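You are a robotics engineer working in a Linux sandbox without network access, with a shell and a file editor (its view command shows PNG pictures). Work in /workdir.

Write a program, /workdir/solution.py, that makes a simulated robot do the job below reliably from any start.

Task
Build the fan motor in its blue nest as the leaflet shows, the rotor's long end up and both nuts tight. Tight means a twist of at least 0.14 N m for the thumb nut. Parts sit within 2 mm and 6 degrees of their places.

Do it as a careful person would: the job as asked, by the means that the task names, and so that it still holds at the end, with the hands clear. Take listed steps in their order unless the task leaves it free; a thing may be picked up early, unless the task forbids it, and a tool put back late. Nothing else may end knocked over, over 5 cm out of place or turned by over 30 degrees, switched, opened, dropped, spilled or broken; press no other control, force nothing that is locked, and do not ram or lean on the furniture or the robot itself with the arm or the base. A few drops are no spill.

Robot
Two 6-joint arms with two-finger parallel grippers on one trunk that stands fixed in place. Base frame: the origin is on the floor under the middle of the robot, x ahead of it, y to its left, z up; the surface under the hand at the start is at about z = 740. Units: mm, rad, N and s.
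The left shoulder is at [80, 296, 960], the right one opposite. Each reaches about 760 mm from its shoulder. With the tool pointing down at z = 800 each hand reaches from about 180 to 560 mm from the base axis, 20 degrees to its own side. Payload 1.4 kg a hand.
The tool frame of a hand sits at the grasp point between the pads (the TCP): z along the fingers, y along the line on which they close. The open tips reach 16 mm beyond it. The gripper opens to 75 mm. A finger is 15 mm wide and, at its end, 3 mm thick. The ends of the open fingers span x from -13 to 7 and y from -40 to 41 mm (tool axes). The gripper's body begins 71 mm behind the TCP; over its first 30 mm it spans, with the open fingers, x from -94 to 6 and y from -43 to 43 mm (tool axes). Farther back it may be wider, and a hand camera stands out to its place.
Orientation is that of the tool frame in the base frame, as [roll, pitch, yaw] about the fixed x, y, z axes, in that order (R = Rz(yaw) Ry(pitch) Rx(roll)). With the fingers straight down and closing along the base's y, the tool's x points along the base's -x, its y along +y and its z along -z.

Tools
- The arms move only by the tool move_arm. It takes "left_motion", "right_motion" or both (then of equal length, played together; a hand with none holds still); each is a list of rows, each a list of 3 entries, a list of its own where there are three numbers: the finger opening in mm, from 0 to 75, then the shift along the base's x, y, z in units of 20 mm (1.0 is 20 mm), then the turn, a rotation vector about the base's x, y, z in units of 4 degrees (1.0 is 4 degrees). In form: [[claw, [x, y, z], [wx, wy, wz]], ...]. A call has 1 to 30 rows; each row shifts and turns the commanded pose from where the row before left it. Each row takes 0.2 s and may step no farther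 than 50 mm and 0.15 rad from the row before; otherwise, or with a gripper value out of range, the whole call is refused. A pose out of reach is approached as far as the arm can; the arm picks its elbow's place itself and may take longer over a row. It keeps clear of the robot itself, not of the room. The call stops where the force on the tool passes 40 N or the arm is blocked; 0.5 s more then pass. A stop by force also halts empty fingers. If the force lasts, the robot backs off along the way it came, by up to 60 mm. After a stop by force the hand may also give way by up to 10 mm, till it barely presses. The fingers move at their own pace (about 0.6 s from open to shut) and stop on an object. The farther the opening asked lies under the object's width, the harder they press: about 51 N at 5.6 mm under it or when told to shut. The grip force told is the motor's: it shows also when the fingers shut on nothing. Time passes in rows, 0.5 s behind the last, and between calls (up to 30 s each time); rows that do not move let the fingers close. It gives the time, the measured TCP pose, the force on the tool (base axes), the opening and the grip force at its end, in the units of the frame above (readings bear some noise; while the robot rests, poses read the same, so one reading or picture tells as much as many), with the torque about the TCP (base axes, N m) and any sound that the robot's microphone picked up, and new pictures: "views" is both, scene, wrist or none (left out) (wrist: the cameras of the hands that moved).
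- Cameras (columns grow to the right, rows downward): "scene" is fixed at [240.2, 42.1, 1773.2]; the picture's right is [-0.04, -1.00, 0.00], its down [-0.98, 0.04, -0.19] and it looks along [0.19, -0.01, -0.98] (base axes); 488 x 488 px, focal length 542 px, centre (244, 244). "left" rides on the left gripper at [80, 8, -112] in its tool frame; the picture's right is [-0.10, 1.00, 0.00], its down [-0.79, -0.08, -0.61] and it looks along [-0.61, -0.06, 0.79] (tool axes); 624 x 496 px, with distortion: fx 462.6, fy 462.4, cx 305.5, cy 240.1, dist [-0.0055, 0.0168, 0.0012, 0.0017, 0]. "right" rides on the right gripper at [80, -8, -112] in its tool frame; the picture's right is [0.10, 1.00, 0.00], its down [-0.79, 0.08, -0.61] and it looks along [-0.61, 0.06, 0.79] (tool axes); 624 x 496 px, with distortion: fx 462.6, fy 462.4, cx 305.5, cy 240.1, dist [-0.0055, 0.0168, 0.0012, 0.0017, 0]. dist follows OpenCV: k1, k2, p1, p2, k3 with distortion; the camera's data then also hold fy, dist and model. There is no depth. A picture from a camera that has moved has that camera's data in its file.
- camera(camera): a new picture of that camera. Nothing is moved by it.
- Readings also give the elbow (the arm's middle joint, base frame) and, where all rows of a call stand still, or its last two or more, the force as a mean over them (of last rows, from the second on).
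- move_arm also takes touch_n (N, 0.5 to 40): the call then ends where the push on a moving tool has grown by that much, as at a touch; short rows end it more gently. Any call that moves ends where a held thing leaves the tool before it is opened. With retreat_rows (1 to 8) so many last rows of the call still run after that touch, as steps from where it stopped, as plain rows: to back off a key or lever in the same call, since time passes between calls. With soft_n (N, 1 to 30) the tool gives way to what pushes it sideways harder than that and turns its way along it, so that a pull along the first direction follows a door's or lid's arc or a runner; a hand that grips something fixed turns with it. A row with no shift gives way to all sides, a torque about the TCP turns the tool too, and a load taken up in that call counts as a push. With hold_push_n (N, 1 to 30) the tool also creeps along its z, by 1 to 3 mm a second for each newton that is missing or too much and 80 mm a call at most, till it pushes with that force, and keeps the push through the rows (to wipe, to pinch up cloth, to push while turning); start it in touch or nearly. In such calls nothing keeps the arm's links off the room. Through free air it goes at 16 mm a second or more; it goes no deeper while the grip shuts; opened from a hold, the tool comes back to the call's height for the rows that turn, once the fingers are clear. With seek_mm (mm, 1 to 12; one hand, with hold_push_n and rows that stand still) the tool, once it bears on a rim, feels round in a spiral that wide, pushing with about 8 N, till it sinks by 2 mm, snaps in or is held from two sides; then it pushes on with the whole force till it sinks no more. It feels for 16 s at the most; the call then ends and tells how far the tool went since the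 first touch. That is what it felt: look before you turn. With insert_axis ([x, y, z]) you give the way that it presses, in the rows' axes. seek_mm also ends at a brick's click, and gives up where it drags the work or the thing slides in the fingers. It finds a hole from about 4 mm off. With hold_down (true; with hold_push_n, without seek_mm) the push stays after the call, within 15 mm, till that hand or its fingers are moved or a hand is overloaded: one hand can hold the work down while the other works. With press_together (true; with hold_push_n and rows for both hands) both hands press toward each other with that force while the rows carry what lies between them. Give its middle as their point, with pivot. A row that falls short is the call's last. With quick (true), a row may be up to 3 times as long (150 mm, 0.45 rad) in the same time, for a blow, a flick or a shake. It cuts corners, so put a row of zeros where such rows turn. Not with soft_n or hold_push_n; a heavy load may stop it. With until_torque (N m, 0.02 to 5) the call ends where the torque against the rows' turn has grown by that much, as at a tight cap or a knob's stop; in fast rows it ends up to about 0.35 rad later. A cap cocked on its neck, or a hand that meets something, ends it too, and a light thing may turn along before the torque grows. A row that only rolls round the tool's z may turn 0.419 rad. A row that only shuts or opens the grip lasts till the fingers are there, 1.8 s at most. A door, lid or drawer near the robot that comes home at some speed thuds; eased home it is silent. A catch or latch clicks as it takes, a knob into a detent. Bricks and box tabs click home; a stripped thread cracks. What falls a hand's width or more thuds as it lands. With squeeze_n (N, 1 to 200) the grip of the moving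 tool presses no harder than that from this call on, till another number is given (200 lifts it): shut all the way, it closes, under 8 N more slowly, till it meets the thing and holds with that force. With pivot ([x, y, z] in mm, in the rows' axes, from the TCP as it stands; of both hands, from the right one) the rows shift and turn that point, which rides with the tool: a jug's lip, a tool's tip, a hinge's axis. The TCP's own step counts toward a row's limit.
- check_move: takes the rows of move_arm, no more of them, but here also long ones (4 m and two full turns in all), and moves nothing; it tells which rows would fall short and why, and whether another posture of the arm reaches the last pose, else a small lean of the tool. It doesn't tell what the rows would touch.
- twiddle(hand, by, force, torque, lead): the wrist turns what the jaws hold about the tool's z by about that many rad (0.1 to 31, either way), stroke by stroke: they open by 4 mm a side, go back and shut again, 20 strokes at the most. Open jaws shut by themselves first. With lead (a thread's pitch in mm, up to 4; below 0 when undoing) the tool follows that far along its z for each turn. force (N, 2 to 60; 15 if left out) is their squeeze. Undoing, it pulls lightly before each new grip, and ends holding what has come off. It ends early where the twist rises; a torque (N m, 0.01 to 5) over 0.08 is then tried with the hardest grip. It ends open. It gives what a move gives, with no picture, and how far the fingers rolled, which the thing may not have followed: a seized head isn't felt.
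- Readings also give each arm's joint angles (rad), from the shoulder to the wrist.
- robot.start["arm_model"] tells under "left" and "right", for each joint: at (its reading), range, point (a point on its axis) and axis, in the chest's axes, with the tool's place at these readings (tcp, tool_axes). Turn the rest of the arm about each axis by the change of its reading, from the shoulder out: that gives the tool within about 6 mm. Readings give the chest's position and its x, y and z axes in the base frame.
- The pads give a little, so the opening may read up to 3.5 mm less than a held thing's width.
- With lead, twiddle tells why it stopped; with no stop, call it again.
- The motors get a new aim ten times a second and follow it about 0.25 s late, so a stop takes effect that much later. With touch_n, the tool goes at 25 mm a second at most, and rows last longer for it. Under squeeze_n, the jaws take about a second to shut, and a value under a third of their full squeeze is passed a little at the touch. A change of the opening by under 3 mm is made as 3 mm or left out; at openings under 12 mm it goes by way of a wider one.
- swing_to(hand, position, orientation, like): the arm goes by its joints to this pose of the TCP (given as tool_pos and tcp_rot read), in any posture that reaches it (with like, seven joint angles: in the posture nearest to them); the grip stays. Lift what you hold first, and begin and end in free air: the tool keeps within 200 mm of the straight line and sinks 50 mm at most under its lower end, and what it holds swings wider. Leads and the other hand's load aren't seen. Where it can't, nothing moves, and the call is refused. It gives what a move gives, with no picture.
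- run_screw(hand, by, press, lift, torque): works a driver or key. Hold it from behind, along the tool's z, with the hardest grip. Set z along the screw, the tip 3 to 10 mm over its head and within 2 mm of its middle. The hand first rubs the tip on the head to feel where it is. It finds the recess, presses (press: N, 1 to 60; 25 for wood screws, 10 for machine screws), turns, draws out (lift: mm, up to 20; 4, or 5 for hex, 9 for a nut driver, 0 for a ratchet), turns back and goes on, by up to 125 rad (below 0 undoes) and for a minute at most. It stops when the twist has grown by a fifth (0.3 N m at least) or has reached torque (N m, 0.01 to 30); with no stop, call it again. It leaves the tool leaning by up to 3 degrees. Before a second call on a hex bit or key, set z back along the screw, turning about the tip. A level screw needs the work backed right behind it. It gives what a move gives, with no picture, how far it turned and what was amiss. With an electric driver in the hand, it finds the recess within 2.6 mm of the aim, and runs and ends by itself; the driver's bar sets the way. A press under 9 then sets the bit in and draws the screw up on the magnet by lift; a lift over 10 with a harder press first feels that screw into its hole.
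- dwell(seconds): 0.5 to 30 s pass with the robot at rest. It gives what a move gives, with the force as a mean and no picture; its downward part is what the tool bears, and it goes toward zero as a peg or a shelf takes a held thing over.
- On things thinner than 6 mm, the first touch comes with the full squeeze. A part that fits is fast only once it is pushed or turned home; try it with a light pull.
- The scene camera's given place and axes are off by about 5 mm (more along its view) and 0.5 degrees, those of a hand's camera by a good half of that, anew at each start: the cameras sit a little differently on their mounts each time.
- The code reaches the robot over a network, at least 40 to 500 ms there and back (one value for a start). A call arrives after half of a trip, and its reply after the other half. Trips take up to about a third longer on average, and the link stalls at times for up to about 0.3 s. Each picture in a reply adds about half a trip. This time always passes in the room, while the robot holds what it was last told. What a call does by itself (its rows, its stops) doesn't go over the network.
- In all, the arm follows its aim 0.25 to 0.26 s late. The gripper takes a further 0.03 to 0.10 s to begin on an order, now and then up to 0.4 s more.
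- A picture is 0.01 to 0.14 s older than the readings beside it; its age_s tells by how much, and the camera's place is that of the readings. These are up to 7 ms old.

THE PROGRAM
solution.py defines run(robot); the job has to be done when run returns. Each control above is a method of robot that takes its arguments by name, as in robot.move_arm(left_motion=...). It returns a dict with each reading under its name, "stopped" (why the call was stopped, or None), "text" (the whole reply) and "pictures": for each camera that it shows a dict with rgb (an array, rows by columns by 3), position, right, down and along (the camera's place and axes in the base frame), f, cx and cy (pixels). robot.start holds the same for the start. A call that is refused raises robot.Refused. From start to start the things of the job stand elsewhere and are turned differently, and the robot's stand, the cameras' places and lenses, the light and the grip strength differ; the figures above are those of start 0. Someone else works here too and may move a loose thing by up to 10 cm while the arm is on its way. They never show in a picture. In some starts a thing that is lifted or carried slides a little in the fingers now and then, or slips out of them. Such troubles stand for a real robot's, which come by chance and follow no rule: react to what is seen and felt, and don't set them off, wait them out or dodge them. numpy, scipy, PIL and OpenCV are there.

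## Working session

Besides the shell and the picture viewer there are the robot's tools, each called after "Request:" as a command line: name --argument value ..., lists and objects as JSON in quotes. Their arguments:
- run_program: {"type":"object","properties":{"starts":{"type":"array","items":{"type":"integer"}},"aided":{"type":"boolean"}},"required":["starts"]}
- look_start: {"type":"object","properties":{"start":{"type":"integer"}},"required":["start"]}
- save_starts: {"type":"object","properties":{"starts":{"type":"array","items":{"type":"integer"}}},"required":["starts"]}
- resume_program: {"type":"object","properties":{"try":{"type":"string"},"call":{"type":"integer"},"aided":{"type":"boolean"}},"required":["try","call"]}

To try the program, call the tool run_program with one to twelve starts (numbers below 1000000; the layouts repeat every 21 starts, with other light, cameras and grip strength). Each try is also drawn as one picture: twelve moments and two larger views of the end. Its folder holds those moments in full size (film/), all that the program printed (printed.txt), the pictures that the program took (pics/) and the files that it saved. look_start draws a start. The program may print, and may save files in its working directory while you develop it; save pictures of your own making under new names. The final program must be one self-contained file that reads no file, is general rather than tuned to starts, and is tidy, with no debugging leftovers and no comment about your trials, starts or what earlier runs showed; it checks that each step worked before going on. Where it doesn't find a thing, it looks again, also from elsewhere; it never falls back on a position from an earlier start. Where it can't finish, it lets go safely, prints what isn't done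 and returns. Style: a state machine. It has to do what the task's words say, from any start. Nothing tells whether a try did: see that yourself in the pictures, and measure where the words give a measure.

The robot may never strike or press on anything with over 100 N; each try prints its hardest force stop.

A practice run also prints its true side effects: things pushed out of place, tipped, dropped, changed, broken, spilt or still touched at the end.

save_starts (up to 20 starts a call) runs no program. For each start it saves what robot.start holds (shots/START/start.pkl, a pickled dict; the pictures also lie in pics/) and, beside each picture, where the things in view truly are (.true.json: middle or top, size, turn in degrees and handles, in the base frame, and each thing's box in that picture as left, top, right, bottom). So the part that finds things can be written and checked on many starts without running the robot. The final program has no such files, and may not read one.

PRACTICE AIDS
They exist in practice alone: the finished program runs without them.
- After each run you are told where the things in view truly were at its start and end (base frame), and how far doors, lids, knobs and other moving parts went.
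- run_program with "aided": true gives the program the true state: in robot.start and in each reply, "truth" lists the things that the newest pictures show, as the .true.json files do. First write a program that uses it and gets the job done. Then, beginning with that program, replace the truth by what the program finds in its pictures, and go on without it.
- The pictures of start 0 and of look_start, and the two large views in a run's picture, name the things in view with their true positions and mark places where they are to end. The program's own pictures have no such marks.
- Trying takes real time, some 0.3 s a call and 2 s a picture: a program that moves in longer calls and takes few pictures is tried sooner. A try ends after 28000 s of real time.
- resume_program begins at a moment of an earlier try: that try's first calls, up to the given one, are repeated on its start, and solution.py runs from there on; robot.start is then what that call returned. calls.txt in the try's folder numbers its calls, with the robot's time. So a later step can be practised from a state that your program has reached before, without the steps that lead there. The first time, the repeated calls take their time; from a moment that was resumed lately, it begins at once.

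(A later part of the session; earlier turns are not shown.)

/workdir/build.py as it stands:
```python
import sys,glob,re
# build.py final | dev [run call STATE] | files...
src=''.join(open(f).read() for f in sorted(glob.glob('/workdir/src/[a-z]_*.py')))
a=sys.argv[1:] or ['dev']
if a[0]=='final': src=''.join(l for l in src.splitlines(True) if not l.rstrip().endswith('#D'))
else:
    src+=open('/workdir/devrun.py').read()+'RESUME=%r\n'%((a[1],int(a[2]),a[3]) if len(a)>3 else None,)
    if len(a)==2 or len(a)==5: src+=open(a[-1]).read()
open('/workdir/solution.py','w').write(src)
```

```bash
cd /workdir && cat src/f_survey.py src/g_site.py
```

```text
# ---------------------------------------------------------------------------------------------
# Finding things on the bench by their colours
# ---------------------------------------------------------------------------------------------

CELL = 2.0
GRID_CORNER = np.array([200.0, -640.0])
GRID_SIZE = (310, 660)  # cells along x (columns) and y (rows)


def ramp(values, low, high):
    return np.clip((values - low) / (high - low), 0, 1).astype(np.float32)


def tints(view):
    """For each colour of note, how much each pixel has it; all are judged against the green mat."""
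    logs = np.log(view.rgb + 10)
    red, blue, light = logs[..., 0] - logs[..., 1], logs[..., 2] - logs[..., 1], logs.mean(2)
    green = (red < -0.25) & (blue < 0.1)
    if green.sum() < 200:
        raise Trouble("the mat is not in view")
    red, blue, light = (channel - np.median(channel[green]) for channel in (red, blue, light))
    warm = ramp(red, 0.2, 0.36)
    return {"mat": (1 - warm) * ramp(np.abs(blue), 0.34, 0.2),
            "blue": ramp(blue - 0.4 * red, 0.3, 0.42),
            "grey": warm * ramp(red, 0.85, 0.7) * ramp(blue, -0.1, 0.0) * ramp(light, -0.45, -0.2),
            "brass": warm * ramp(red, 1.05, 0.9) * ramp(blue, 0.05, -0.1),
            "copper": ramp(red, 0.7, 0.9) * ramp(blue, 0.05, -0.15),
            "red": ramp(red, 0.58, 0.72) * ramp(blue, -0.15, 0.0),
            "dark": ramp(light, -0.25, -0.5)}


def from_above(view, image, height):
    """The image laid out on the grid, right for what lies `height` above the bench."""
    cells = np.array([[CELL, 0, GRID_CORNER[0]], [0, CELL, GRID_CORNER[1]], [0, 0, BENCH + height], [0, 0, 1]])
    lens = np.array([[view.focal[0], 0, view.centre[0]], [0, view.focal[1], view.centre[1]], [0, 0, 1]])
    mapping = lens @ (inverse(view.camera) @ cells)[:3]
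    flat = cv2.warpPerspective(image, mapping, GRID_SIZE, flags=cv2.INTER_LINEAR | cv2.WARP_INVERSE_MAP)
    columns, rows = np.meshgrid(*map(np.arange, GRID_SIZE), sparse=True)
    return flat * (mapping[2, 0] * columns + mapping[2, 1] * rows + mapping[2, 2] > 0)


def on_bench(cells):
    """The places of cells that are given as (column, row)."""
    cells = np.asarray(cells, float)
    return np.concatenate([GRID_CORNER + CELL * cells, np.full_like(cells[..., :1], BENCH)], -1)


def cells_of(points):
    return np.rint((points[:, :2] - GRID_CORNER) / CELL).astype(np.int32)


def blue_patch(view):
    """The rough pose of the nest, up to quarter turns, or None if it does not show whole."""
    blue = (from_above(view, tints(view)["blue"], 12) > 0.5).astype(np.uint8)
    blue = cv2.morphologyEx(cv2.morphologyEx(blue, cv2.MORPH_OPEN, np.ones((2, 2))), cv2.MORPH_CLOSE, np.ones((9, 9)))
    outlines = cv2.findContours(blue, cv2.RETR_EXTERNAL, cv2.CHAIN_APPROX_NONE)[0]
    if not outlines:
        return None
    middle, size, angle = cv2.minAreaRect(max(outlines, key=lambda line: cv2.contourArea(cv2.convexHull(line))))
    whole = 68 < min(size) * CELL and 95 < max(size) * CELL < 190
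    return upright(on_bench(middle), angle * DEG) if whole else None


def clear_of_robot(view, body, spheres):
    """1 for the pixels that show neither this gripper nor the other arm."""
    clear = np.ones(view.rgb.shape[:2], np.uint8)
    shape, place = body
    for solid in shape.solids:
        corners = view.project(apply(place, solid.corners))
        cv2.fillConvexPoly(clear, cv2.convexHull(np.clip(corners, -5000, 5000).astype(np.int32)), 0)
    for *centre, radius in spheres:
        depth = apply(inverse(view.camera), centre)[2]
        if depth > radius:
            cv2.circle(clear, tuple(map(int, view.project(centre))), int(view.focal[0] * radius / depth), 0, -1)
    return cv2.erode(clear, np.ones((9, 9))).astype(np.float32)


def ring_mean(image, inner, outer):
    steps = np.arange(-int(outer / CELL), int(outer / CELL) + 1) * CELL
    radius = np.hypot(*np.meshgrid(steps, steps))
    ring = ((radius >= inner) & (radius <= outer)).astype(np.float32)
    return cv2.filter2D(image, -1, ring / ring.sum(), borderType=cv2.BORDER_CONSTANT)


def likely_places(view, colours, clear, kind):
    """The places on the bench at which the picture has all the signs of a kind, the best first."""
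    seen = from_above(view, clear, kind.face)
    score, valid = 0, True
    for colour, inner, outer, share in kind.signs:
        shown = ring_mean(seen, inner, outer)
        mean = ring_mean(from_above(view, colours[colour] * clear, kind.face), inner, outer) / (shown + 1e-3)
        valid = valid & (mean > share) & (shown > (0.45 if colour == "mat" else 0.75))
        score = score + mean * (0.4 if colour == "mat" else 1)
    score, places = (score * valid).astype(np.float32), []
    while score.max() > 0 and len(places) < 5:
        cell = cv2.minMaxLoc(score)[3]
        places.append(on_bench(cell))
        cv2.circle(score, cell, int(1.5 * kind.radius / CELL), 0, -1)
    return places


class Part:
    """A part that stands on the bench; `merit` tells how well it was seen."""

    def __init__(self, kind, place, merit):
        self.kind = kind
        self.place = place
        self.merit = merit

    @property
    def foot(self):
        return self.place[:3, 3]


class Chart:
    """What a round of pictures showed of the bench: the parts, and where else the mat is not bare."""

    CLUTTER_HEIGHT = 28.0

    def __init__(self, nest, fixed):
        self.nest = nest
        self.fixed = fixed
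        self.parts = []
        self.sights = []
        self.bare = np.zeros(GRID_SIZE[::-1], bool)
        self.room = np.full(GRID_SIZE[::-1], 1000.0)

    def of_kind(self, kind):
        return [part for part in self.parts if part.kind is kind]

    def add(self, view, body, spheres):
        colours, clear = tints(view), clear_of_robot(view, body, spheres)
        seen = from_above(view, clear, 0) > 0.9
        self.bare |= seen & (from_above(view, colours["mat"], 0) > 0.5)
        self.sights.append((view.eye, seen))
        for kind in KINDS:
            for foot in likely_places(view, colours, clear, kind):
                taken = [part.foot for part in self.parts if part.kind is not kind and part.kind.square]
                if all(np.linalg.norm(foot - other) > 40 for other in [self.nest, *taken]):
                    self.confirm(view, kind, foot, [body, *self.fixed])
        self.map_clutter()

    def confirm(self, view, kind, foot, others):
        start = view.search(kind.shape, kind.turns(foot), 4, others)[0]
        start[2, 3] = BENCH
        fit = view.fit(kind.shape, start, uncertainty([4, 4, 0.1], [0.1, 0.1, 4 if kind.square else 0.1]), others)
        if not fit.good(0.68, 50):
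            return
        part = Part(kind, fit.place, fit.agreement - np.linalg.norm(foot - view.eye) / 1000)
        rivals = [other for other in self.parts
                  if np.linalg.norm(other.foot - part.foot) < 0.7 * (kind.radius + other.kind.radius) + 4]
        if all(other.merit < part.merit for other in rivals):
            self.parts = [other for other in self.parts if other not in rivals] + [part]

    def map_clutter(self):
        """Finds what covers the mat without being a known thing, and each cell's distance from it."""
        posts = [(self.nest, 72, 18), (self.nest, 42, 103),
                 *((part.foot, part.kind.radius, part.kind.height) for part in self.parts)]
        ring = np.array([level(angle) for angle in np.arange(0, 2 * math.pi, 0.4)])
        clutter = np.zeros_like(self.bare)
        for eye, seen in self.sights:
            shown = seen.astype(np.uint8)
            for foot, radius, height in posts:
                rim = foot + (radius + 7) * ring
                cast = eye + (rim + height * UP - eye) * (eye[2] - BENCH) / (eye[2] - BENCH - height)
                cv2.fillConvexPoly(shown, cv2.convexHull(cells_of(np.vstack([rim, cast]))), 0)
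            clutter |= shown > 0
        clutter = cv2.morphologyEx((clutter & ~self.bare).astype(np.uint8), cv2.MORPH_OPEN, np.ones((4, 4)))
        self.room = cv2.distanceTransform(1 - clutter, cv2.DIST_L2, 3) * CELL

    def clearance(self, points, but=None):
        """How far the points keep from everything on the bench outside the nest."""
        columns, rows = np.clip(cells_of(points), 0, np.array(GRID_SIZE) - 1).T
        heights = points[:, 2] - BENCH
        gap = np.maximum(self.room[rows, columns], heights - self.CLUTTER_HEIGHT).min()
        for part in self.parts:
            if part is not but:
                gap = min(gap, part.kind.bounds.distance(points - part.foot))
        return gap


# ---------------------------------------------------------------------------------------------
# The workplace: what stands where, and which grasps and ways are free
# ---------------------------------------------------------------------------------------------

TILTS = np.arange(14, 51, 4) * DEG
MAT_REACH = 540.0  # the mat is taken to be free this far to either side of the nest
OVER_ALL = 115.0  # higher than any part
STACK_PLAY = uncertainty([1.0, 1.0, 0.2], [0.25, 0.25, 1.5])  # of the motor in its nest
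NUT_CLAW = 30.0
RELAY_COST = 16.0


class Plan:
    """How a part is to be moved: the hand's tilt, its headings, and a spot if it goes to the bench."""

    def __init__(self, cost, hand, part, tilt, take, give, spot=None):
        self.cost = cost
        self.hand = hand
        self.part = part
        self.tilt = tilt
        self.take = take
        self.give = give
        self.spot = spot


def tilt_cost(tilt):
    return 0.5 * abs(tilt / DEG - 18) + 1.5 * max(0.0, tilt / DEG - 34)


def release_claw(kind):
    return min(OPEN, kind.width + (16 if kind.square or kind is ROTOR else 8))


class Site:
    """The nest, the stack that is built in it, and the chart of the bench round it."""

    def __init__(self, hands, nest):
        self.hands = hands
        self.nest = self.home = self.stack = nest
        self.built = REAR
        self.chart = None

    def bodies(self):
        return [(NEST, self.nest), (self.built, self.stack)]

    def other(self, hand):
        return self.hands[hand is self.hands[0]]

    def seat(self, step, height):
        return self.stack @ pose([*step.centre, height])

    def hover(self, step):
        """The height from which a part comes straight down."""
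        return max(solid.z[1] for solid in self.built.solids) + 16

    # ----- looking

    def attend(self, hand):
        hand.attend(self.stack, STACK_PLAY)

    def observe(self, hand, cover=(), kept=0.94):
        """Corrects the hand's pose, that of the stack and that of the load from one picture."""
        view = hand.view()
        if hand.load:
            hand.load.check(view, self.bodies())
            cover = [*cover, (hand.load.kind.shape, hand.load.place)]
        hand.loosen(self.home, STACK_PLAY, kept)
        hand.track(view, NEST, self.nest, [*cover, (self.built, hand.subject)], 0.78)
        if not hand.track(view, self.built, None, [*cover, (NEST, self.nest)], 0.62):
            raise Trouble("the motor does not show as expected")
        self.stack = hand.subject
        return view

    # ----- room

    def clearance(self, points, but=None):
        gap = self.chart.clearance(points, but) - 4 if self.chart else np.inf
        near = points[np.linalg.norm(points - self.nest[:3, 3] - 50 * UP, axis=1) < 120]
        if len(near):
            gap = min(gap, *(shape.distance(apply(inverse(place), near)) for shape, place in self.bodies()))
        return gap

    def reaches(self, hand, target, bend=0.7):
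        """Whether the arm gets there, over the mat and away from the other arm."""
        joints = hand.reach(target, bend)
        if joints is None:
            return False
        own, other = hand.spheres(joints), self.other(hand).spheres(self.other(hand).joints)
        apart = np.linalg.norm(own[:, None, :3] - other[:, :3], axis=2) - own[:, 3:] - other[:, 3]
        return apart.min() > 0 and np.abs(own[-len(HAND_BALLS):, 1] - self.nest[1, 3]).max() < MAT_REACH

    def route(self, hand, target):
        """Readings for a way up, across and down to `target`, no higher than is needed."""
        points, end = gripper_points(hand.opening)[::3], hand.nearest(target)
        if hand.load:
            points = np.vstack([points, apply(hand.load.held, hand.load.kind.underside())])
        for height in (40, 65, 90, 125, 150, 180):
            ends = [hand.nearest(shifted(place, UP * max(0, BENCH + height - apply(place, points)[:, 2].min())))
                    for place in (hand.place, target)]
            swept = np.vstack([apply(hand.model(joints)[0], points) for joints in np.linspace(*ends, 24)])
            lowest = swept[:, 2].min() - BENCH
            if lowest > OVER_ALL or hand.load and lowest > 25 and self.clearance(swept) > 13:
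                break
        return [*ends, end]

    # ----- plans

    def best_heading(self, hand, kind, place, tilt, claw, rise, but=None):
        """The cheapest free heading at which to hold a part that is at `place`, as (cost, heading)."""
        foot = place[:3, 3]
        bearing, points, best = hand.bearing_of(foot)[0], gripper_points(claw), (np.inf, None)
        if hand.reach(kind.grasp(foot, bearing, tilt)) is None:
            return best
        if kind.square:
            swings = wrap(yaw_of(place) - bearing, 90 * DEG) + np.array([-90, 0, 90]) * DEG
        else:
            swings = np.arange(-60, 61, 7.5) * DEG
        for swing in sorted(swings, key=abs):
            cost, grasp = 0.15 * abs(swing) / DEG, kind.grasp(foot, bearing + swing, tilt)
            if cost >= best[0] or abs(swing) > 66 * DEG:
                break
            gap = self.clearance(apply(grasp, points), but)
            cost += 4 * max(0.0, 4.5 - gap)
            if (gap > 1 and cost < best[0] and self.reaches(hand, grasp)
                    and self.reaches(hand, shifted(grasp, rise * UP), 0.62)):
                best = cost, bearing + swing
        return best

    def taking(self, hand, part, tilt):
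        return self.best_heading(hand, part.kind, part.place, tilt, part.kind.claw, 30, part)

    def giving(self, hand, step, tilt):
        return self.best_heading(hand, step.kind, self.seat(step, step.rest), tilt, release_claw(step.kind),
                                 self.hover(step) - step.rest)

    def plan(self, step, may_relay):
        """The cheapest way to bring a part to its seat; it may be better set down nearer first."""
        ways = [(hand, tilt, tilt_cost(tilt), *self.giving(hand, step, tilt)) for hand in self.hands for tilt in TILTS]
        takes = {(hand, tilt, part): self.taking(hand, part, tilt)
                 for hand in self.hands for tilt in TILTS for part in self.chart.of_kind(step.kind)}
        plans = [Plan(base + giving + takes[hand, tilt, part][0], hand, part, tilt, takes[hand, tilt, part][1], give)
                 for hand, tilt, base, giving, give in ways for part in self.chart.of_kind(step.kind)]
        best = min(plans, key=lambda plan: plan.cost)
        finisher, _, base, giving, _ = min(ways, key=lambda way: way[2] + way[3])
        if may_relay and best.cost > base + giving + RELAY_COST * (2 if step.kind is ROTOR else 1):
            for (hand, tilt, part), (taking, take) in sorted(takes.items(), key=lambda t: tilt_cost(t[0][1]) + t[1][0]):
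                spot = take is not None and self.free_spot(hand, finisher, part, tilt)
                if spot:
                    return Plan(taking, hand, part, tilt, take, *spot)
        return best if best.cost < np.inf else None

    def free_spot(self, hand, finisher, part, tilt):
        """A heading and a bare place on the mat where one hand can leave a part for the next."""
        bare = cv2.distanceTransform(self.chart.bare.astype(np.uint8), cv2.DIST_L2, 3) * CELL
        spots = on_bench(list(itertools.product(range(50, 200, 10), range(10, GRID_SIZE[1], 10))))
        spots = spots[bare[tuple(cells_of(spots).T[::-1])] > part.kind.radius + 25]
        spots = sorted(spots, key=lambda spot: sum(abs(arm.bearing_of(spot)[1] - 440) for arm in (hand, finisher))
                       + 0.15 * np.linalg.norm(spot - part.foot))
        for spot in spots[:120]:
            heading = hand.bearing_of(spot)[0]
            grasp = part.kind.grasp(spot, heading, tilt)
            if (self.clearance(spot[None]) > part.kind.radius + 35
                    and self.clearance(apply(grasp, gripper_points(part.kind.claw)), part) > 8
                    and self.reaches(hand, grasp)):
                return heading, spot
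        return None

    def stroke(self, step):
        """The hand, its tilt and the headings, first to last, for turning a nut on its stud."""
        foot, points, best = self.seat(step, step.seat)[:3, 3], gripper_points(NUT_CLAW), (np.inf, None)
        for hand, tilt in itertools.product(self.hands, TILTS):
            headings = hand.bearing_of(foot)[0] + np.arange(72, -73, -6) * DEG
            free = [self.clearance(apply(grasp, points)) > 2.5 and self.reaches(hand, grasp, 0.62)
                    for grasp in (NUT.grasp(foot, heading, tilt) for heading in headings)]
            for is_free, run in itertools.groupby(zip(free, headings), key=lambda pair: pair[0]):
                run = [heading for _, heading in run]
                cost = tilt_cost(tilt) / 2 + 500 / len(run)
                if is_free and len(run) > 6 and cost < best[0]:
                    best = cost, (hand, tilt, run)
        return best[1]
```

```bash
cd /workdir && cat src/z_main.py
```

```text
# ---------------------------------------------------------------------------------------------
# The job, as a state machine
# ---------------------------------------------------------------------------------------------

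PARKING = {"left": 30, "right": 0}  # headings (degrees) at which an idle arm waits
SCANS = ({"left": (6, -14, -34), "right": (22, 0)},
         {"left": (16, -4, -24, -44), "right": (44, 32, 11)})
CALIBRATION = ((0, 0, 340), (28, 8, 290), (-28, 8, 290), (0, -11, 300), (0, 17, 280))  # swing, tilt, distance
THROUGH = 2.2  # a part this far under a gate has passed it (mm)
PECKS = 14
TIGHT = 0.22  # N m, with a margin over the 0.14 that is asked for
TROUBLES = 9  # in one step, before giving up


class State(enum.Enum):
    FIND_NEST = enum.auto()
    CALIBRATE = enum.auto()
    SURVEY = enum.auto()
    PICK = enum.auto()
    SET_DOWN = enum.auto()
    INSERT = enum.auto()
    RELEASE = enum.auto()
    CHECK = enum.auto()
    PRESS = enum.auto()
    RUN_DOWN = enum.auto()
    TIGHTEN = enum.auto()
    NEXT_STEP = enum.auto()
    RECOVER = enum.auto()
    FINISH = enum.auto()
    GIVE_UP = enum.auto()
    END = enum.auto()


class Job:
    """Each state is the method of its name, which returns the next state or raises Trouble."""

    def __init__(self, robot):
        self.robot = robot
        self.hands = [Hand(robot, name) for name in ("left", "right")]
        self.hand = self.hands[0]
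        self.site = self.plan = self.strokes = self.seen = None
        self.calibrated = False
        self.steps = list(STEPS)
        self.counts = collections.Counter()
        self.trouble = ""

    def run(self, state=State.FIND_NEST):
        while state is not State.END:
            enter(self, state)  #D
            try:
                self.counts[state] += 1
                state = getattr(self, state.name.lower())()
            except (Trouble, self.robot.Refused) as trouble:
                trace("\nTROUBLE", state.name, trouble)  #D
                self.trouble = str(trouble)
                state = State.RECOVER if self.counts[State.RECOVER] < TROUBLES else State.GIVE_UP

    @property
    def step(self):
        return self.steps[0]

    # ----- getting about

    def park(self, hand):
        joints = hand.lookout(PARKING[hand.name] * DEG, 280)
        if np.abs(joints - hand.joints).max() > 0.05:
            self.leave(hand, joints)

    def leave(self, hand, joints, **options):
        """Goes to readings high above the bench."""
        hand.follow([*(self.site.route(hand, hand.model(joints)[0])[:1] if self.site else []), joints], **options)

    def use(self, hand):
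        if hand is not self.hand:
            self.park(self.hand)
        self.hand = hand
        return hand

    def travel(self, target, **options):
        self.hand.follow(self.site.route(self.hand, target), **options)

    # ----- finding the way round

    def find_nest(self):
        for hand in self.hands:
            hand.find_mount()
            self.park(hand)
        nest = next((place for place in map(blue_patch, self.wide_views()) if place is not None), None)
        if nest is None:
            raise Trouble("the blue nest is not to be seen")
        self.site = Site(self.hands, nest)
        return State.CALIBRATE

    def wide_views(self):
        yield View(self.robot.camera(camera="scene")["pictures"]["scene"])
        for scan, hand in itertools.product(SCANS, self.hands):
            for heading in scan[hand.name]:
                self.use(hand).follow([hand.lookout(heading * DEG, 300)], look=True)
                yield hand.view()

    def calibrate(self):
        """Each hand looks at the nest from several sides and so learns where it truly is."""
        site, whole = self.site, NEST.joined(REAR)
        for hand in self.hands:
            self.use(hand)
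            bearing, distance = hand.bearing_of(site.nest[:3, 3])
            tilt, found = np.clip((distance - 480) / 4.5, 12, 28) * DEG, 0
            for swing, more, away in CALIBRATION:
                target = hand.sight(site.nest[:3, 3] + 10 * UP, bearing + swing * DEG, tilt + more * DEG, away)
                hand.follow([hand.nearest(shifted(target, UP * max(0, BENCH + 150 - target[2, 3])))], look=True)
                view = hand.view()
                start = view.locate(whole, site.nest, 28, [hand.body()])[0] if found else self.first_sight(view)
                fit = hand.measure(view, whole, site.nest, start=start, spreads=WIDE)
                trace("  cal", hand.name, round(fit.agreement, 2), fit.step * D6)  #D
                if fit.good(0.7):
                    hand.learn(fit, view)
                    found += 1
            if found < 3:
                raise Trouble(f"the {hand.name} hand does not see the nest well")
        self.calibrated = True
        return State.SURVEY

    def first_sight(self, view):
        """The nest in a picture of a hand that is not calibrated. The first hand settles how it is turned."""
        site, others, patch = self.site, [self.hand.body()], blue_patch(view)
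        if patch is None:
            return view.locate(NEST, site.nest, 66, others)[0]
        guesses = [upright(view.eye + (patch[:3, 3] - view.eye) * scale, yaw_of(patch) + yaw * DEG)
                   for scale in (0.93, 1, 1.07) for yaw in (-7, 0, 7, 83, 90, 97)]
        found = view.search(NEST, guesses, 18, others)[0]
        if self.hand is self.hands[0]:
            site.nest = site.home = site.stack = upright(site.nest[:3, 3], wrap(yaw_of(found), math.pi))
        return upright(found[:3, 3], yaw_of(site.nest) + wrap(yaw_of(found) - yaw_of(site.nest), math.pi))

    def survey(self):
        """Charts the bench anew, as things may have been moved, and plans the next move of a part."""
        site, kind = self.site, self.step.kind
        chart, needed = Chart(site.nest[:3, 3], site.bodies()), sum(step.kind is kind for step in self.steps)
        for scan, claw, radius in zip(SCANS, (4, OPEN), (280, 340)):
            for hand in (self.hand, site.other(self.hand)):
                other = site.other(self.use(hand))
                for heading in scan[hand.name]:
                    self.leave(hand, hand.lookout(heading * DEG, radius), claw=claw, look=True)
                    chart.add(hand.view(), hand.body(), other.spheres(other.joints))
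            if len(chart.of_kind(kind)) >= needed:
                break
        site.chart = chart
        trace("  chart", [(p.kind.name, *p.foot[:2].round().tolist()) for p in chart.parts])  #D
        if not chart.of_kind(kind):
            raise Trouble(f"no {kind.name} stands on the bench")
        self.park(self.hand)
        self.plan = site.plan(self.step, may_relay=self.counts[State.SET_DOWN] < 2)
        if self.plan is None:
            raise Trouble(f"no hand can bring the {kind.name} to its place")
        p = self.plan  #D
        trace("  plan", p.hand.name, round(p.cost, 1), p.part.foot, np.array([p.tilt, p.take, p.give]) / DEG, p.spot)  #D
        return State.PICK

    # ----- moving a part

    def pick(self):
        plan, hand = self.plan, self.use(self.plan.hand)
        kind, back = plan.part.kind, -level(plan.take)
        hand.attend(plan.part.place, uncertainty([6, 6, 0.1], [0.05, 0.05, 2 if kind.square else 0.01]))

        def grasp():
            turned = wrap(yaw_of(hand.subject) - plan.take, 90 * DEG) if kind.square else 0
            return kind.grasp(hand.subject[:3, 3], plan.take + turned, plan.tilt)

        def look(reach):
            view, others = hand.view(), self.site.bodies()
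            start = view.locate(kind.shape, hand.subject, reach, [hand.body(), *others])[0]
            fit = hand.measure(view, kind.shape, None, others, start=start, spreads=WIDE)
            trace("  see", round(fit.agreement, 2), fit.step * D6, "miss", difference(hand.place, grasp()) * D6)  #D
            if not fit.good(0.62):
                raise Trouble(f"the {kind.name} is no longer where it was")
            hand.learn(fit, view)

        self.travel(shifted(grasp(), 45 * UP + 20 * back), claw=OPEN, look=True)
        look(50)
        hand.go(shifted(grasp(), (26 if kind.square else 14) * UP + 3 * back), pace=16, claw=kind.claw, look=True)
        look(12)
        hand.go(shifted(grasp(), 3 * UP), pace=6, look=True)
        look(6)
        for attempt in range(6):
            miss = np.abs(difference(hand.place, grasp())[:3]).max()
            if miss < (0.9 if kind.hold < 5 else 1.5) + 0.15 * attempt:
                break
            hand.follow([hand.fine(grasp(), hand.subject[:3, 3])], pace=3, look=True)
            look(4)
        else:
            raise Trouble(f"the fingers do not get round the {kind.name}")
        hand.grip(0, squeeze_n=HARDEST)
        self.take_up(kind, hand.subject)
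        self.site.chart.parts = [part for part in self.site.chart.parts if part is not plan.part]
        return State.INSERT if plan.spot is None else State.SET_DOWN

    def take_up(self, kind, place):
        """Lifts what the fingers have shut on a little, and makes sure of it."""
        hand = self.hand
        load = Load(hand, kind, place)
        trace("  closed", hand.opening, load.held[:3, 3])  #D
        if not load.is_there():
            raise Trouble(f"the fingers missed the {kind.name}")
        load.held[1, 3] = 0
        hand.load, hand.weight = load, kind.weight
        hand.go(shifted(hand.place, 22 * UP), pace=8, look=True)
        load.check(hand.view(), self.site.bodies())
        trace(" at", load.held[:3, 3])  #D

    def holding(self, foot, square_to=None):
        """The tool's pose at which the load stands upright at `foot`, with the planned heading."""
        load = self.hand.load
        yaw = yaw_of(load.place) + self.plan.give - heading_of(self.hand.place)
        if square_to is not None and load.kind.square:
            yaw += wrap(yaw_of(square_to) - yaw, 90 * DEG)
        return upright(foot, yaw) @ inverse(load.held)

    def set_down(self):
        """Stands the load on a bare spot, to be taken anew from there."""
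        hand, spot = self.hand, self.plan.spot
        self.travel(self.holding(spot + 25 * UP), look=True)
        hand.load.check(hand.view())
        hand.go(self.holding(spot + 6 * UP), pace=5)
        for depth in (0, 5, 10, 15):
            hand.go(self.holding(spot - depth * UP), pace=1.5, free=False)
            if hand.load.place[2, 3] > BENCH - depth + 5:
                break
        self.let_go(40)
        return State.SURVEY

    def let_go(self, rise):
        hand, kind = self.hand, self.hand.load.kind
        hand.weight = 0.0
        hand.ease()
        hand.load = None
        hand.grip(release_claw(kind))
        hand.go(shifted(hand.place, rise * UP), pace=10)

    # ----- fitting a part

    def offset(self):
        """Where the load's foot is: its distance from the line of its seat, and its height."""
        foot = apply(inverse(self.site.seat(self.step, 0)), self.hand.load.place[:3, 3])
        return float(np.linalg.norm(foot[:2])), float(foot[2])

    def in_line(self, height, aside=(0, 0)):
        return self.holding(self.site.seat(self.step, height)[:3, 3] + [*aside, 0], self.site.stack)

    def move_load(self, *heights, aside=(0, 0), **options):
        hand = self.hand
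        route = [hand.fine(self.in_line(height, aside), hand.load.place[:3, 3]) for height in heights]
        hand.follow(route, look=True, **options)
        self.site.observe(hand)
        trace(" ->", heights, difference(hand.place, self.in_line(0))[3:] / DEG,  #D
              apply(inverse(self.site.seat(self.step, 0)), hand.load.place[:3, 3]), hand.push[2])  #D
        return self.offset()

    def insert(self):
        hand, site, step = self.hand, self.site, self.step
        site.attend(hand)
        self.travel(self.in_line(site.hover(step) + 3), look=True)
        site.observe(hand)
        trace(" hover", self.offset())  #D
        for gate in step.gates:
            self.lower_to(gate + 2.5, stride=28 if gate == step.gates[0] else 12)
            self.pass_gate(gate)
        if step.rest < step.gates[-1] - THROUGH:
            self.lower_to(step.rest - 1, stride=12)
        return State.RELEASE

    def lower_to(self, goal, stride):
        """Lowers the load in line; where it binds it is pushed a little, then left."""
        height, stalls = self.offset()[1], 0
        while height > goal + 1.5 and stalls < 4:
            stop = goal + 7 if height > goal + 16 and stride > 20 else goal
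            before, height = height, self.move_load(max(stop, height - stride), pace=stride / 4, free=stride > 20)[1]
            stalls = stalls + 1 if before - height < 1 else 0
            self.hand.push = -1.5 * stalls * UP
        self.hand.push = NO_FORCE

    def pass_gate(self, gate):
        """Pecks until the load goes in; after some tries it feels round about the line."""
        shallow = self.step.rest > gate - THROUGH
        for peck in range(PECKS):
            if self.offset()[1] < gate - THROUGH:
                return
            aside = 0.8 * level(2.4 * peck)[:2] * (peck > 4 and not shallow)
            if peck:
                self.move_load(gate + 7, gate + 2.5, aside=aside, pace=2.5)
            off, height = self.move_load(gate + 1, gate - 6, aside=aside, pace=1.5, free=False)
            if height < gate - THROUGH or shallow and off < 0.5 + 0.03 * peck and height < gate + 0.6:
                return
        raise Trouble(f"the {self.step.name} does not go in")

    def push_down(self, joints, force):
        """Presses down from these readings with a force that rises slowly, and takes it off again."""
        hand, aims = self.hand, []
        for share in np.r_[np.linspace(0.1, 1, 3 + int(force / 2.5)), 1, 1]:
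            hand.push = -share * force * UP
            aims.append(hand.aim_for(joints, 0))
        try:
            hand.play(aims, [hand.claw] * len(aims))
            trace("  pushed", force, hand.reply[hand.name + "_ft_force"])  #D
        finally:
            hand.push = NO_FORCE
            aims = np.linspace(hand.aim, hand.aim_for(joints, 0), 3 + int(force / 4))
            hand.play(aims, [hand.claw] * len(aims))

    def release(self):
        hand, step = self.hand, self.step
        self.seen = hand.load.place
        if step.kind is not NUT:
            hand.weight = 0.0
            self.push_down(hand.joints, 6 if step.rest > step.seat else 3)
        self.let_go(max(10.0, self.site.hover(step) - 8 - self.offset()[1] - step.kind.hold))
        return State.CHECK

    def find_on_stack(self, view, heights):
        """The step's part on the stack, at about one of the given heights, or None."""
        site, kind = self.site, self.step.kind
        others, spread = [self.hand.body(), *site.bodies()], uncertainty([0.5, 0.5, 2], [1, 1, 1])
        fits = [view.fit(kind.shape, site.seat(self.step, height), spread, others) for height in heights]
        fit = max(fits, key=lambda found: found.agreement)
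        trace(" on stack", round(fit.agreement, 2), fit.count, difference(fit.place, site.seat(self.step, 0)) * D6)  #D
        return fit.place if fit.good(0.62) else None

    def check(self):
        """Looks whether the part is home, and decides what it still needs."""
        hand, site, step = self.hand, self.site, self.step
        site.attend(hand)
        foot = site.seat(step, step.seat + step.kind.face)[:3, 3]
        bearing, distance = hand.bearing_of(foot)
        target = hand.sight(foot, bearing, np.clip((distance - 440) / 5, 10, 30) * DEG, 190)
        self.travel(shifted(target, UP * max(0, BENCH + OVER_ALL + 18 - target[2, 3])), claw=OPEN, look=True)
        view = site.observe(hand, [(step.kind.shape, site.seat(step, step.rest))], kept=0.3)
        self.seen = self.find_on_stack(view, np.arange(step.seat, step.gates[0] + 3, 2.5))
        if self.seen is None:
            return State.SURVEY
        foot = apply(inverse(site.seat(step, 0)), self.seen[:3, 3])
        if step.kind is NUT and foot[2] < step.gates[0] - THROUGH:
            return State.NEXT_STEP if self.counts["tight"] and foot[2] < step.seat + 1.5 else State.RUN_DOWN
        if foot[2] < step.seat + (0.7 if self.counts[State.PRESS] < 2 else 1.4):
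            return State.NEXT_STEP
        if self.counts[State.PRESS] < 4:
            return State.PRESS
        raise Trouble(f"the {step.name} does not go home")

    def press(self):
        """Presses the part home with the fingertips."""
        hand, site, step, plan = self.hand, self.site, self.step, self.plan
        relative, axes = inverse(site.stack) @ self.seen, tool_axes(plan.give, plan.tilt)

        def above(height):
            top = apply(site.stack @ relative, (step.kind.face + height) * UP)
            return pose(top - axes @ [FINGER_FRONT - 1.5, 0, FINGER_END], axes)

        self.travel(above(max(20.0, site.hover(step) - relative[2, 3] - step.kind.face)), claw=step.span + 14)
        for height, claw in ((14, step.span + 14), (5, step.span), (2, step.span)):
            hand.follow([hand.fine(above(height), site.stack[:3, 3])], pace=height, claw=claw, look=True)
            site.observe(hand, [(step.kind.shape, site.stack @ relative)])
            trace(" press", difference(hand.place, above(0)) * D6)  #D
        joints = hand.fine(above(0), site.stack[:3, 3])
        hand.follow([joints], pace=1.5, free=False)
        self.push_down(joints, min(33, 24 + 4 * self.counts[State.PRESS]))
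        hand.go(above(10), pace=5)
        hand.go(above(max(20.0, site.hover(step) - relative[2, 3] - step.kind.face - 8)), pace=12, claw=step.span + 14)
        return State.CHECK

    # ----- nuts

    def at_nut(self, heading):
        return NUT.grasp(self.seen[:3, 3], heading, self.strokes[1])

    def arc(self, headings):
        route, joints = [], self.hand.joints
        for heading in headings:
            joints = self.hand.joints_for(self.at_nut(heading), joints)[0]
            route.append(joints)
        return route

    def see_nut(self):
        """Measures the nut's height on its stud."""
        height = apply(inverse(self.site.stack), self.seen[:3, 3])[2]
        view = self.site.observe(self.hand, [(NUT.shape, self.seen)])
        place = self.find_on_stack(view, [height])
        if place is None:
            raise Trouble("the nut does not show on its stud")
        height = apply(inverse(self.site.stack), place[:3, 3])[2]
        self.seen = self.site.seat(self.step, height)
        return height

    def grip_nut(self, squeeze):
        hand, first = self.hand, self.strokes[2][0]
        for _ in range(3):
            miss = difference(hand.place, self.at_nut(first))[:3]
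            trace("  nut miss", miss)  #D
            if np.abs(miss).max() < 1.6:
                break
            hand.follow([hand.fine(self.at_nut(first), self.seen[:3, 3])], pace=3)
        hand.grip(0, squeeze_n=squeeze)
        if abs(hand.opening - NUT.width + 1) > 3.5:
            raise Trouble("the fingers missed the nut")

    def turn_back(self):
        """Lets the nut go and swings back to the beginning of a stroke."""
        hand = self.hand
        hand.ease()
        hand.grip(NUT_CLAW)
        now = heading_of(hand.place)
        hand.follow(self.arc([h for h in self.strokes[2][::-1] if h > now] or self.strokes[2][:1]), pace=32, look=True)
        return self.see_nut()

    def run_down(self):
        """Turns the nut down its stud with a light grip, stroke by stroke."""
        site, step = self.site, self.step
        self.counts["tight"] = 0
        self.park(self.hand)
        self.strokes = site.stroke(step)
        if self.strokes is None:
            raise Trouble("no hand can turn the nut")
        hand, headings = self.use(self.strokes[0]), self.strokes[2]
        trace("  strokes", hand.name, np.array([self.strokes[1], headings[0], headings[-1]]) / DEG)  #D
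        site.attend(hand)
        middle = headings[len(headings) // 2]
        self.travel(shifted(self.at_nut(middle), 38 * UP), claw=NUT_CLAW, look=True)
        self.see_nut()
        hand.go(shifted(self.at_nut(middle), 12 * UP), pace=10, look=True)
        self.see_nut()
        hand.go(self.at_nut(middle), pace=4)
        heights = [self.turn_back()]
        while heights[-1] > step.seat + 0.35:
            if len(heights) > 5 and heights[-6] - heights[-1] < 0.25:
                if heights[-1] < step.seat + 1.5:
                    break
                raise Trouble("the nut does not run down")
            self.grip_nut(12)
            hand.push = -1.0 * UP * (heights[-1] > step.rest - 0.6)
            hand.follow(self.arc(headings[1:]), pace=24, free=False)
            trace("  turned", hand.opening, round(hand.twist(self.seen[:3, 3]), 2), difference(hand.place, self.at_nut(headings[-1])) * D6)  #D
            heights.append(self.turn_back())
        return State.TIGHTEN

    def twists(self):
        """Goes through a stroke in small steps, and yields the twist read after each."""
        for joints in self.arc(self.strokes[2][1:]):
            self.hand.follow([joints], pace=20, free=False)
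            yield self.hand.twist(self.seen[:3, 3])

    def tighten(self):
        """Turns on with a firm grip until the twist, less that of an empty stroke, is enough."""
        idle = np.array(list(self.twists()))
        trace("  idle", idle)  #D
        idle = np.polyval(np.polyfit(np.arange(len(idle)), idle, 1), np.arange(len(idle)))
        for _ in range(9):
            self.turn_back()
            self.grip_nut(HARDEST)
            felt = []
            for twist, friction in zip(self.twists(), idle):
                felt.append(twist - friction)
                if len(felt) > 2 and np.mean(felt[-3:]) > TIGHT:
                    self.counts["tight"] = 1
                    break
            trace("  felt", np.array(felt), self.hand.opening)  #D
            if self.counts["tight"]:
                self.hand.ease()
                self.hand.grip(NUT_CLAW)
                self.hand.follow([self.hand.nearest(shifted(self.hand.place, 16 * UP))], pace=8)
                return State.CHECK
        raise Trouble("the nut does not come tight")

    # ----- between the steps

    def next_step(self):
        step = self.steps.pop(0)
        self.site.built = self.site.built.joined(step.kind.shape, (*step.centre, step.seat))
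        self.counts.clear()
        return State.SURVEY if self.steps else State.FINISH

    def recover(self):
        """Gets the hand clear, and takes up the step again from what is then seen."""
        hand = self.hand
        hand.ease()
        if not self.calibrated:
            return State.FIND_NEST
        if hand.load and hand.load.is_there():
            off, height = self.offset()
            if off < 3 and height < self.step.gates[-1] - THROUGH:
                return State.RELEASE
            hand.go(shifted(hand.place, 8 * UP), pace=4)
            if self.counts[State.INSERT] % 2 and self.plan.spot is None:
                return State.INSERT
            spot = self.site.free_spot(hand, hand, self.plan.part, self.plan.tilt)
            if spot is None:
                return State.INSERT
            self.plan.give, self.plan.spot = spot
            return State.SET_DOWN
        hand.load, hand.weight = None, 0.0
        hand.grip(min(OPEN, hand.opening + 8), squeeze_n=HARDEST)
        return State.CHECK

    def finish(self):
        for hand in self.hands:
            self.park(hand)
        print("The motor is built and both nuts are tight.")
        return State.END

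    def give_up(self):
        print(f"Not done: {', '.join(step.name for step in self.steps)}. Last trouble: {self.trouble}.")
        for hand in self.hands:
            try:
                if hand.load:
                    self.let_go(20)
                self.park(hand)
            except (Trouble, self.robot.Refused) as trouble:
                print(f"The {hand.name} hand stays where it is: {trouble}.")
        return State.END


def run(robot):
    Job(robot).run()
```

```bash
cd /workdir && cat t3.py dev.py && ls runs | tail -5 && python build.py dev
```

```text
from dev import *
import time
NM={'ball bearing':BEARING,'thumb nut':NUT,'wound stator':STATOR,'rotor':ROTOR,'front motor bracket':BRACKET}
NY=[90,190,40,140,-10,-10,-10,-10,-10,190,190,None]
for k in map(int,sys.argv[1:]):
    s=pickle.load(open(f'shots/{k}/start.pkl','rb'));T=json.load(open(f'shots/{k}/pics/000_scene.true.json'));T=T if isinstance(T,list) else T['things']
    class Rb: start=s
    H=[Hand(Rb,n) for n in ('left','right')]
    for h in H: h.joints=h.lookout(PARKING[h.name]*DEG,280)
    t=[t for t in T if t['name'].startswith('rear')]
    g=blue_patch(View(s['pictures']['scene']))
    n=t[0]['centre'][:2] if t else [round((g[0,3]-35)/50)*50+35,round((g[1,3]+10)/50)*50-10]
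    site=Site(H,upright([*n,740]));ch=site.chart=Chart(site.nest[:3,3],site.bodies());ch.bare[:]=True
    ch.parts=[Part(NM[t['name']],upright([*t['centre'][:2],740],t['yaw']*DEG),1) for t in T if t['name'] in NM]
    cl=np.ones_like(ch.bare,np.uint8);c=cells_of(site.nest[None,:3,3]+[45,-146,0])[0];cl[c[1]-20:c[1]+20,c[0]-16:c[0]+16]=0;ch.room=cv2.distanceTransform(cl,cv2.DIST_L2,3)*CELL
    out=f'{k} {n} ';t0=time.time()
    for st in STEPS:
        for r in range(3):
            p=site.plan(st,r<2) if ch.of_kind(st.kind) else None
            if p is None: out+='NONE ';break
            out+=f'{p.hand.name[0]}{p.tilt/DEG:.0f}/{p.give/DEG:.0f}c{p.cost:.0f}'+('>' if p.spot is not None else ' ')
            ch.parts.remove(p.part)
            if p.spot is None: break
            ch.parts.append(Part(st.kind,upright(p.spot,p.give),1))
        if st.kind is NUT:
            x=site.stroke(st);out+=f'[{x[0].name[0]}{x[1]/DEG:.0f}:{(x[2][0]-x[2][-1])/DEG:.0f}] ' if x else '[NO] '
        site.built=site.built.joined(st.kind.shape,(*st.centre,st.seat))
    print(out,round(time.time()-t0),flush=True)
import pickle, json, sys, glob, os
for f in sorted(glob.glob('/workdir/src/[a-z]_*.py')): exec(compile(open(f).read(),f,'exec'))
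np.set_printoptions(precision=2,suppress=True,linewidth=200)
def load_pic(path):
    d=json.load(open(path[:-4]+'.json')); d['rgb']=cv2.imread(path)[:,:,::-1]; return d
def draw(view,bodies,others=(),box=None,sc=3,gam=0.8,flip=True):
    im=(255*(view.rgb/255)**gam).astype(np.uint8)[:,:,::-1]
    pts=[]
    for i,(s,p) in enumerate(bodies):
        l,n,c=view.edges(s,p,[b for j,b in enumerate(bodies) if j!=i]+list(others))
        if len(l)==0: continue
        px=view.project(apply(p,l)); o,w=view.match(px,n,c,0.8); pts.append(np.c_[px,w])
    pts=np.vstack(pts) if pts else np.zeros((0,3))
    if box is None:
        box=[*np.maximum(pts[:,:2].min(0)-15,0).astype(int),*np.minimum(pts[:,:2].max(0)+15,view.size).astype(int)] if len(pts) else [0,0,*view.size]
    x0,y0,x1,y1=box
    c=cv2.resize(im[y0:y1,x0:x1],None,fx=sc,fy=sc,interpolation=cv2.INTER_CUBIC)
    for u,v,w in pts:
        cv2.circle(c,(int(((u-x0+.5)*sc-.5)*16),int(((v-y0+.5)*sc-.5)*16)),int(16*(1.0 if sc>2 else 0.7)),(0,255,255) if w>0.25 else (0,0,255),-1,cv2.LINE_AA,4)
    return c[::-1,::-1].copy() if flip else c
def sheet(ims,out,W=1800):
    rows=[];cur=[];w=0
    for i in ims:
        if w+i.shape[1]>W and cur: rows.append(cur);cur=[];w=0
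        cur.append(i);w+=i.shape[1]+2
    rows.append(cur);R=[]
    for r in rows:
        H=max(i.shape[0] for i in r);R.append(np.hstack([np.pad(i,((0,H-i.shape[0]+2),(0,2),(0,0))) for i in r]))
    W=max(r.shape[1] for r in R)
    cv2.imwrite(out,np.vstack([np.pad(r,((0,0),(0,W-r.shape[1]),(0,0))) for r in R]))
def dims_fit(make,D,free,data,spreads=(2,1.5,1,1,0.8,0.8),prior=0.7,verbose=True):
    """data: list of [view,place,cov,prior_place,others]; joint fit of dimensions and poses"""
    D=dict(D);D0=dict(D)
    for sp in spreads:
        S=make(D);n=len(free);H=np.eye(n)/prior**2*0.05;g=np.zeros(n);back=[]
        Sd=[make({**D,k:D[k]+1e-3}) for k in free]
        for d in data:
            v,place,cov,pp,oth=d
            eye=apply(inverse(place),v.eye);rows=S.edges(eye)
            l,nr,c=v.edges(S,place,oth)
            idx=[np.argmin(np.abs(rows[:,:3]-x).sum(1)) for x in l]
            P=apply(place,l);px=v.project(P);o,w=v.match(px,nr,c,sp)
            pull=np.stack([((v.project(P+0.01*a)-px)*nr).sum(1)/0.01 for a in np.eye(3)],1)
            Jp=np.hstack([pull,np.cross(P-place[:3,3],pull)])
            Jd=[]
            for s2 in Sd:
                r2=s2.edges(eye)
                Jd.append((((r2[idx,:3]-l)/1e-3@place[:3,:3].T)*pull).sum(1) if len(r2)==len(rows) else np.zeros(len(l)))
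            Jd=np.array(Jd).T;K=np.linalg.inv(cov)
            A=Jp.T@(Jp*w[:,None])+K;B=Jp.T@(Jd*w[:,None]);b=Jp.T@(w*o)+K@difference(pp,place)
            Ai=np.linalg.inv(A);H+=Jd.T@(Jd*w[:,None])-B.T@Ai@B;g+=Jd.T@(w*o)-B.T@Ai@b;back.append((Ai,B,b))
        x=np.linalg.solve(H,g)
        for k,dx in zip(free,x):D[k]+=dx
        for d,(Ai,B,b) in zip(data,back): d[1]=nudged(d[1],Ai@(b-B@x))
    if verbose:
        sd=np.sqrt(np.diag(np.linalg.inv(H)))*0.5
        print('  '.join(f'{k}={D[k]:.2f}({s:.2f})' for k,s in zip(free,sd)))
    return D
def read_tool(r,h): return pose(r[h+'_tool_pos'],Rotation.from_euler('xyz',r[h+'_tcp_rot']).as_matrix())
def finger_cal(r,h):
    v=View(r['pictures'][h]);cam=inverse(read_tool(r,h))@v.camera;v.camera=cam
    S=gripper_shape(r[h+'_opening'],1 if h=='left' else -1);S.solids=[];p=np.eye(4);best=None
    for dz in (-4,0,4):
        p0=shifted(p,v.camera[:3,2]*dz);sh,sc=v.best_shift(S,p0,30)
        if best is None or sc>best[0]: best=(sc,shifted(p0,(v.rays(v.centre+sh)-v.rays(v.centre))*130))
    ft=v.fit(S,p,uncertainty(3,.25),start=best[1],spreads=(6,4,4,3,2,1.5,1,.8))
    return inverse(ft.place)@cam,ft
D6=np.array([1,1,1,1/DEG,1/DEG,1/DEG])
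def trace(*a,**k): pass
030_start48
030_start50
030_start51
030_start52
030_start55
```

Request:
run_program --starts '[63]' --aided true

```text
start 63: the program ran to its end; ended at 905 s after 420 calls; force stops 0; side effects: none; picture: runs/031_start63/film.png
truly, at the start (base frame, mm): ball bearing middle [375.0, 290.0, 743.0], turned 59.0 degrees; ball bearing middle [471.0, 242.0, 743.0], turned 153.0 degrees; wound stator middle [564.0, 305.0, 758.0], turned -24.0 degrees; rotor middle [667.0, 159.0, 786.0], turned -28.0 degrees; front motor bracket middle [454.0, -231.0, 752.0], turned 71.0 degrees; thumb nut middle [640.0, 85.0, 746.0], turned -143.0 degrees; thumb nut middle [513.0, -36.0, 746.0], turned 20.0 degrees; rear motor bracket middle [535.0, 90.0, 783.0], turned -90.0 degrees
truly, at the end (base frame, mm): wound stator middle [535.0, 89.0, 780.0], turned 0.0 degrees; rotor middle [535.0, 89.0, 796.0], turned -37.0 degrees; front motor bracket middle [535.0, 89.0, 802.0], turned 180.0 degrees; thumb nut middle [640.0, 85.0, 746.0], turned -143.0 degrees; thumb nut middle [558.0, 66.0, 821.0], turned 42.0 degrees
Not done: first nut, second nut. Last trouble: the motor does not show as expected.
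```

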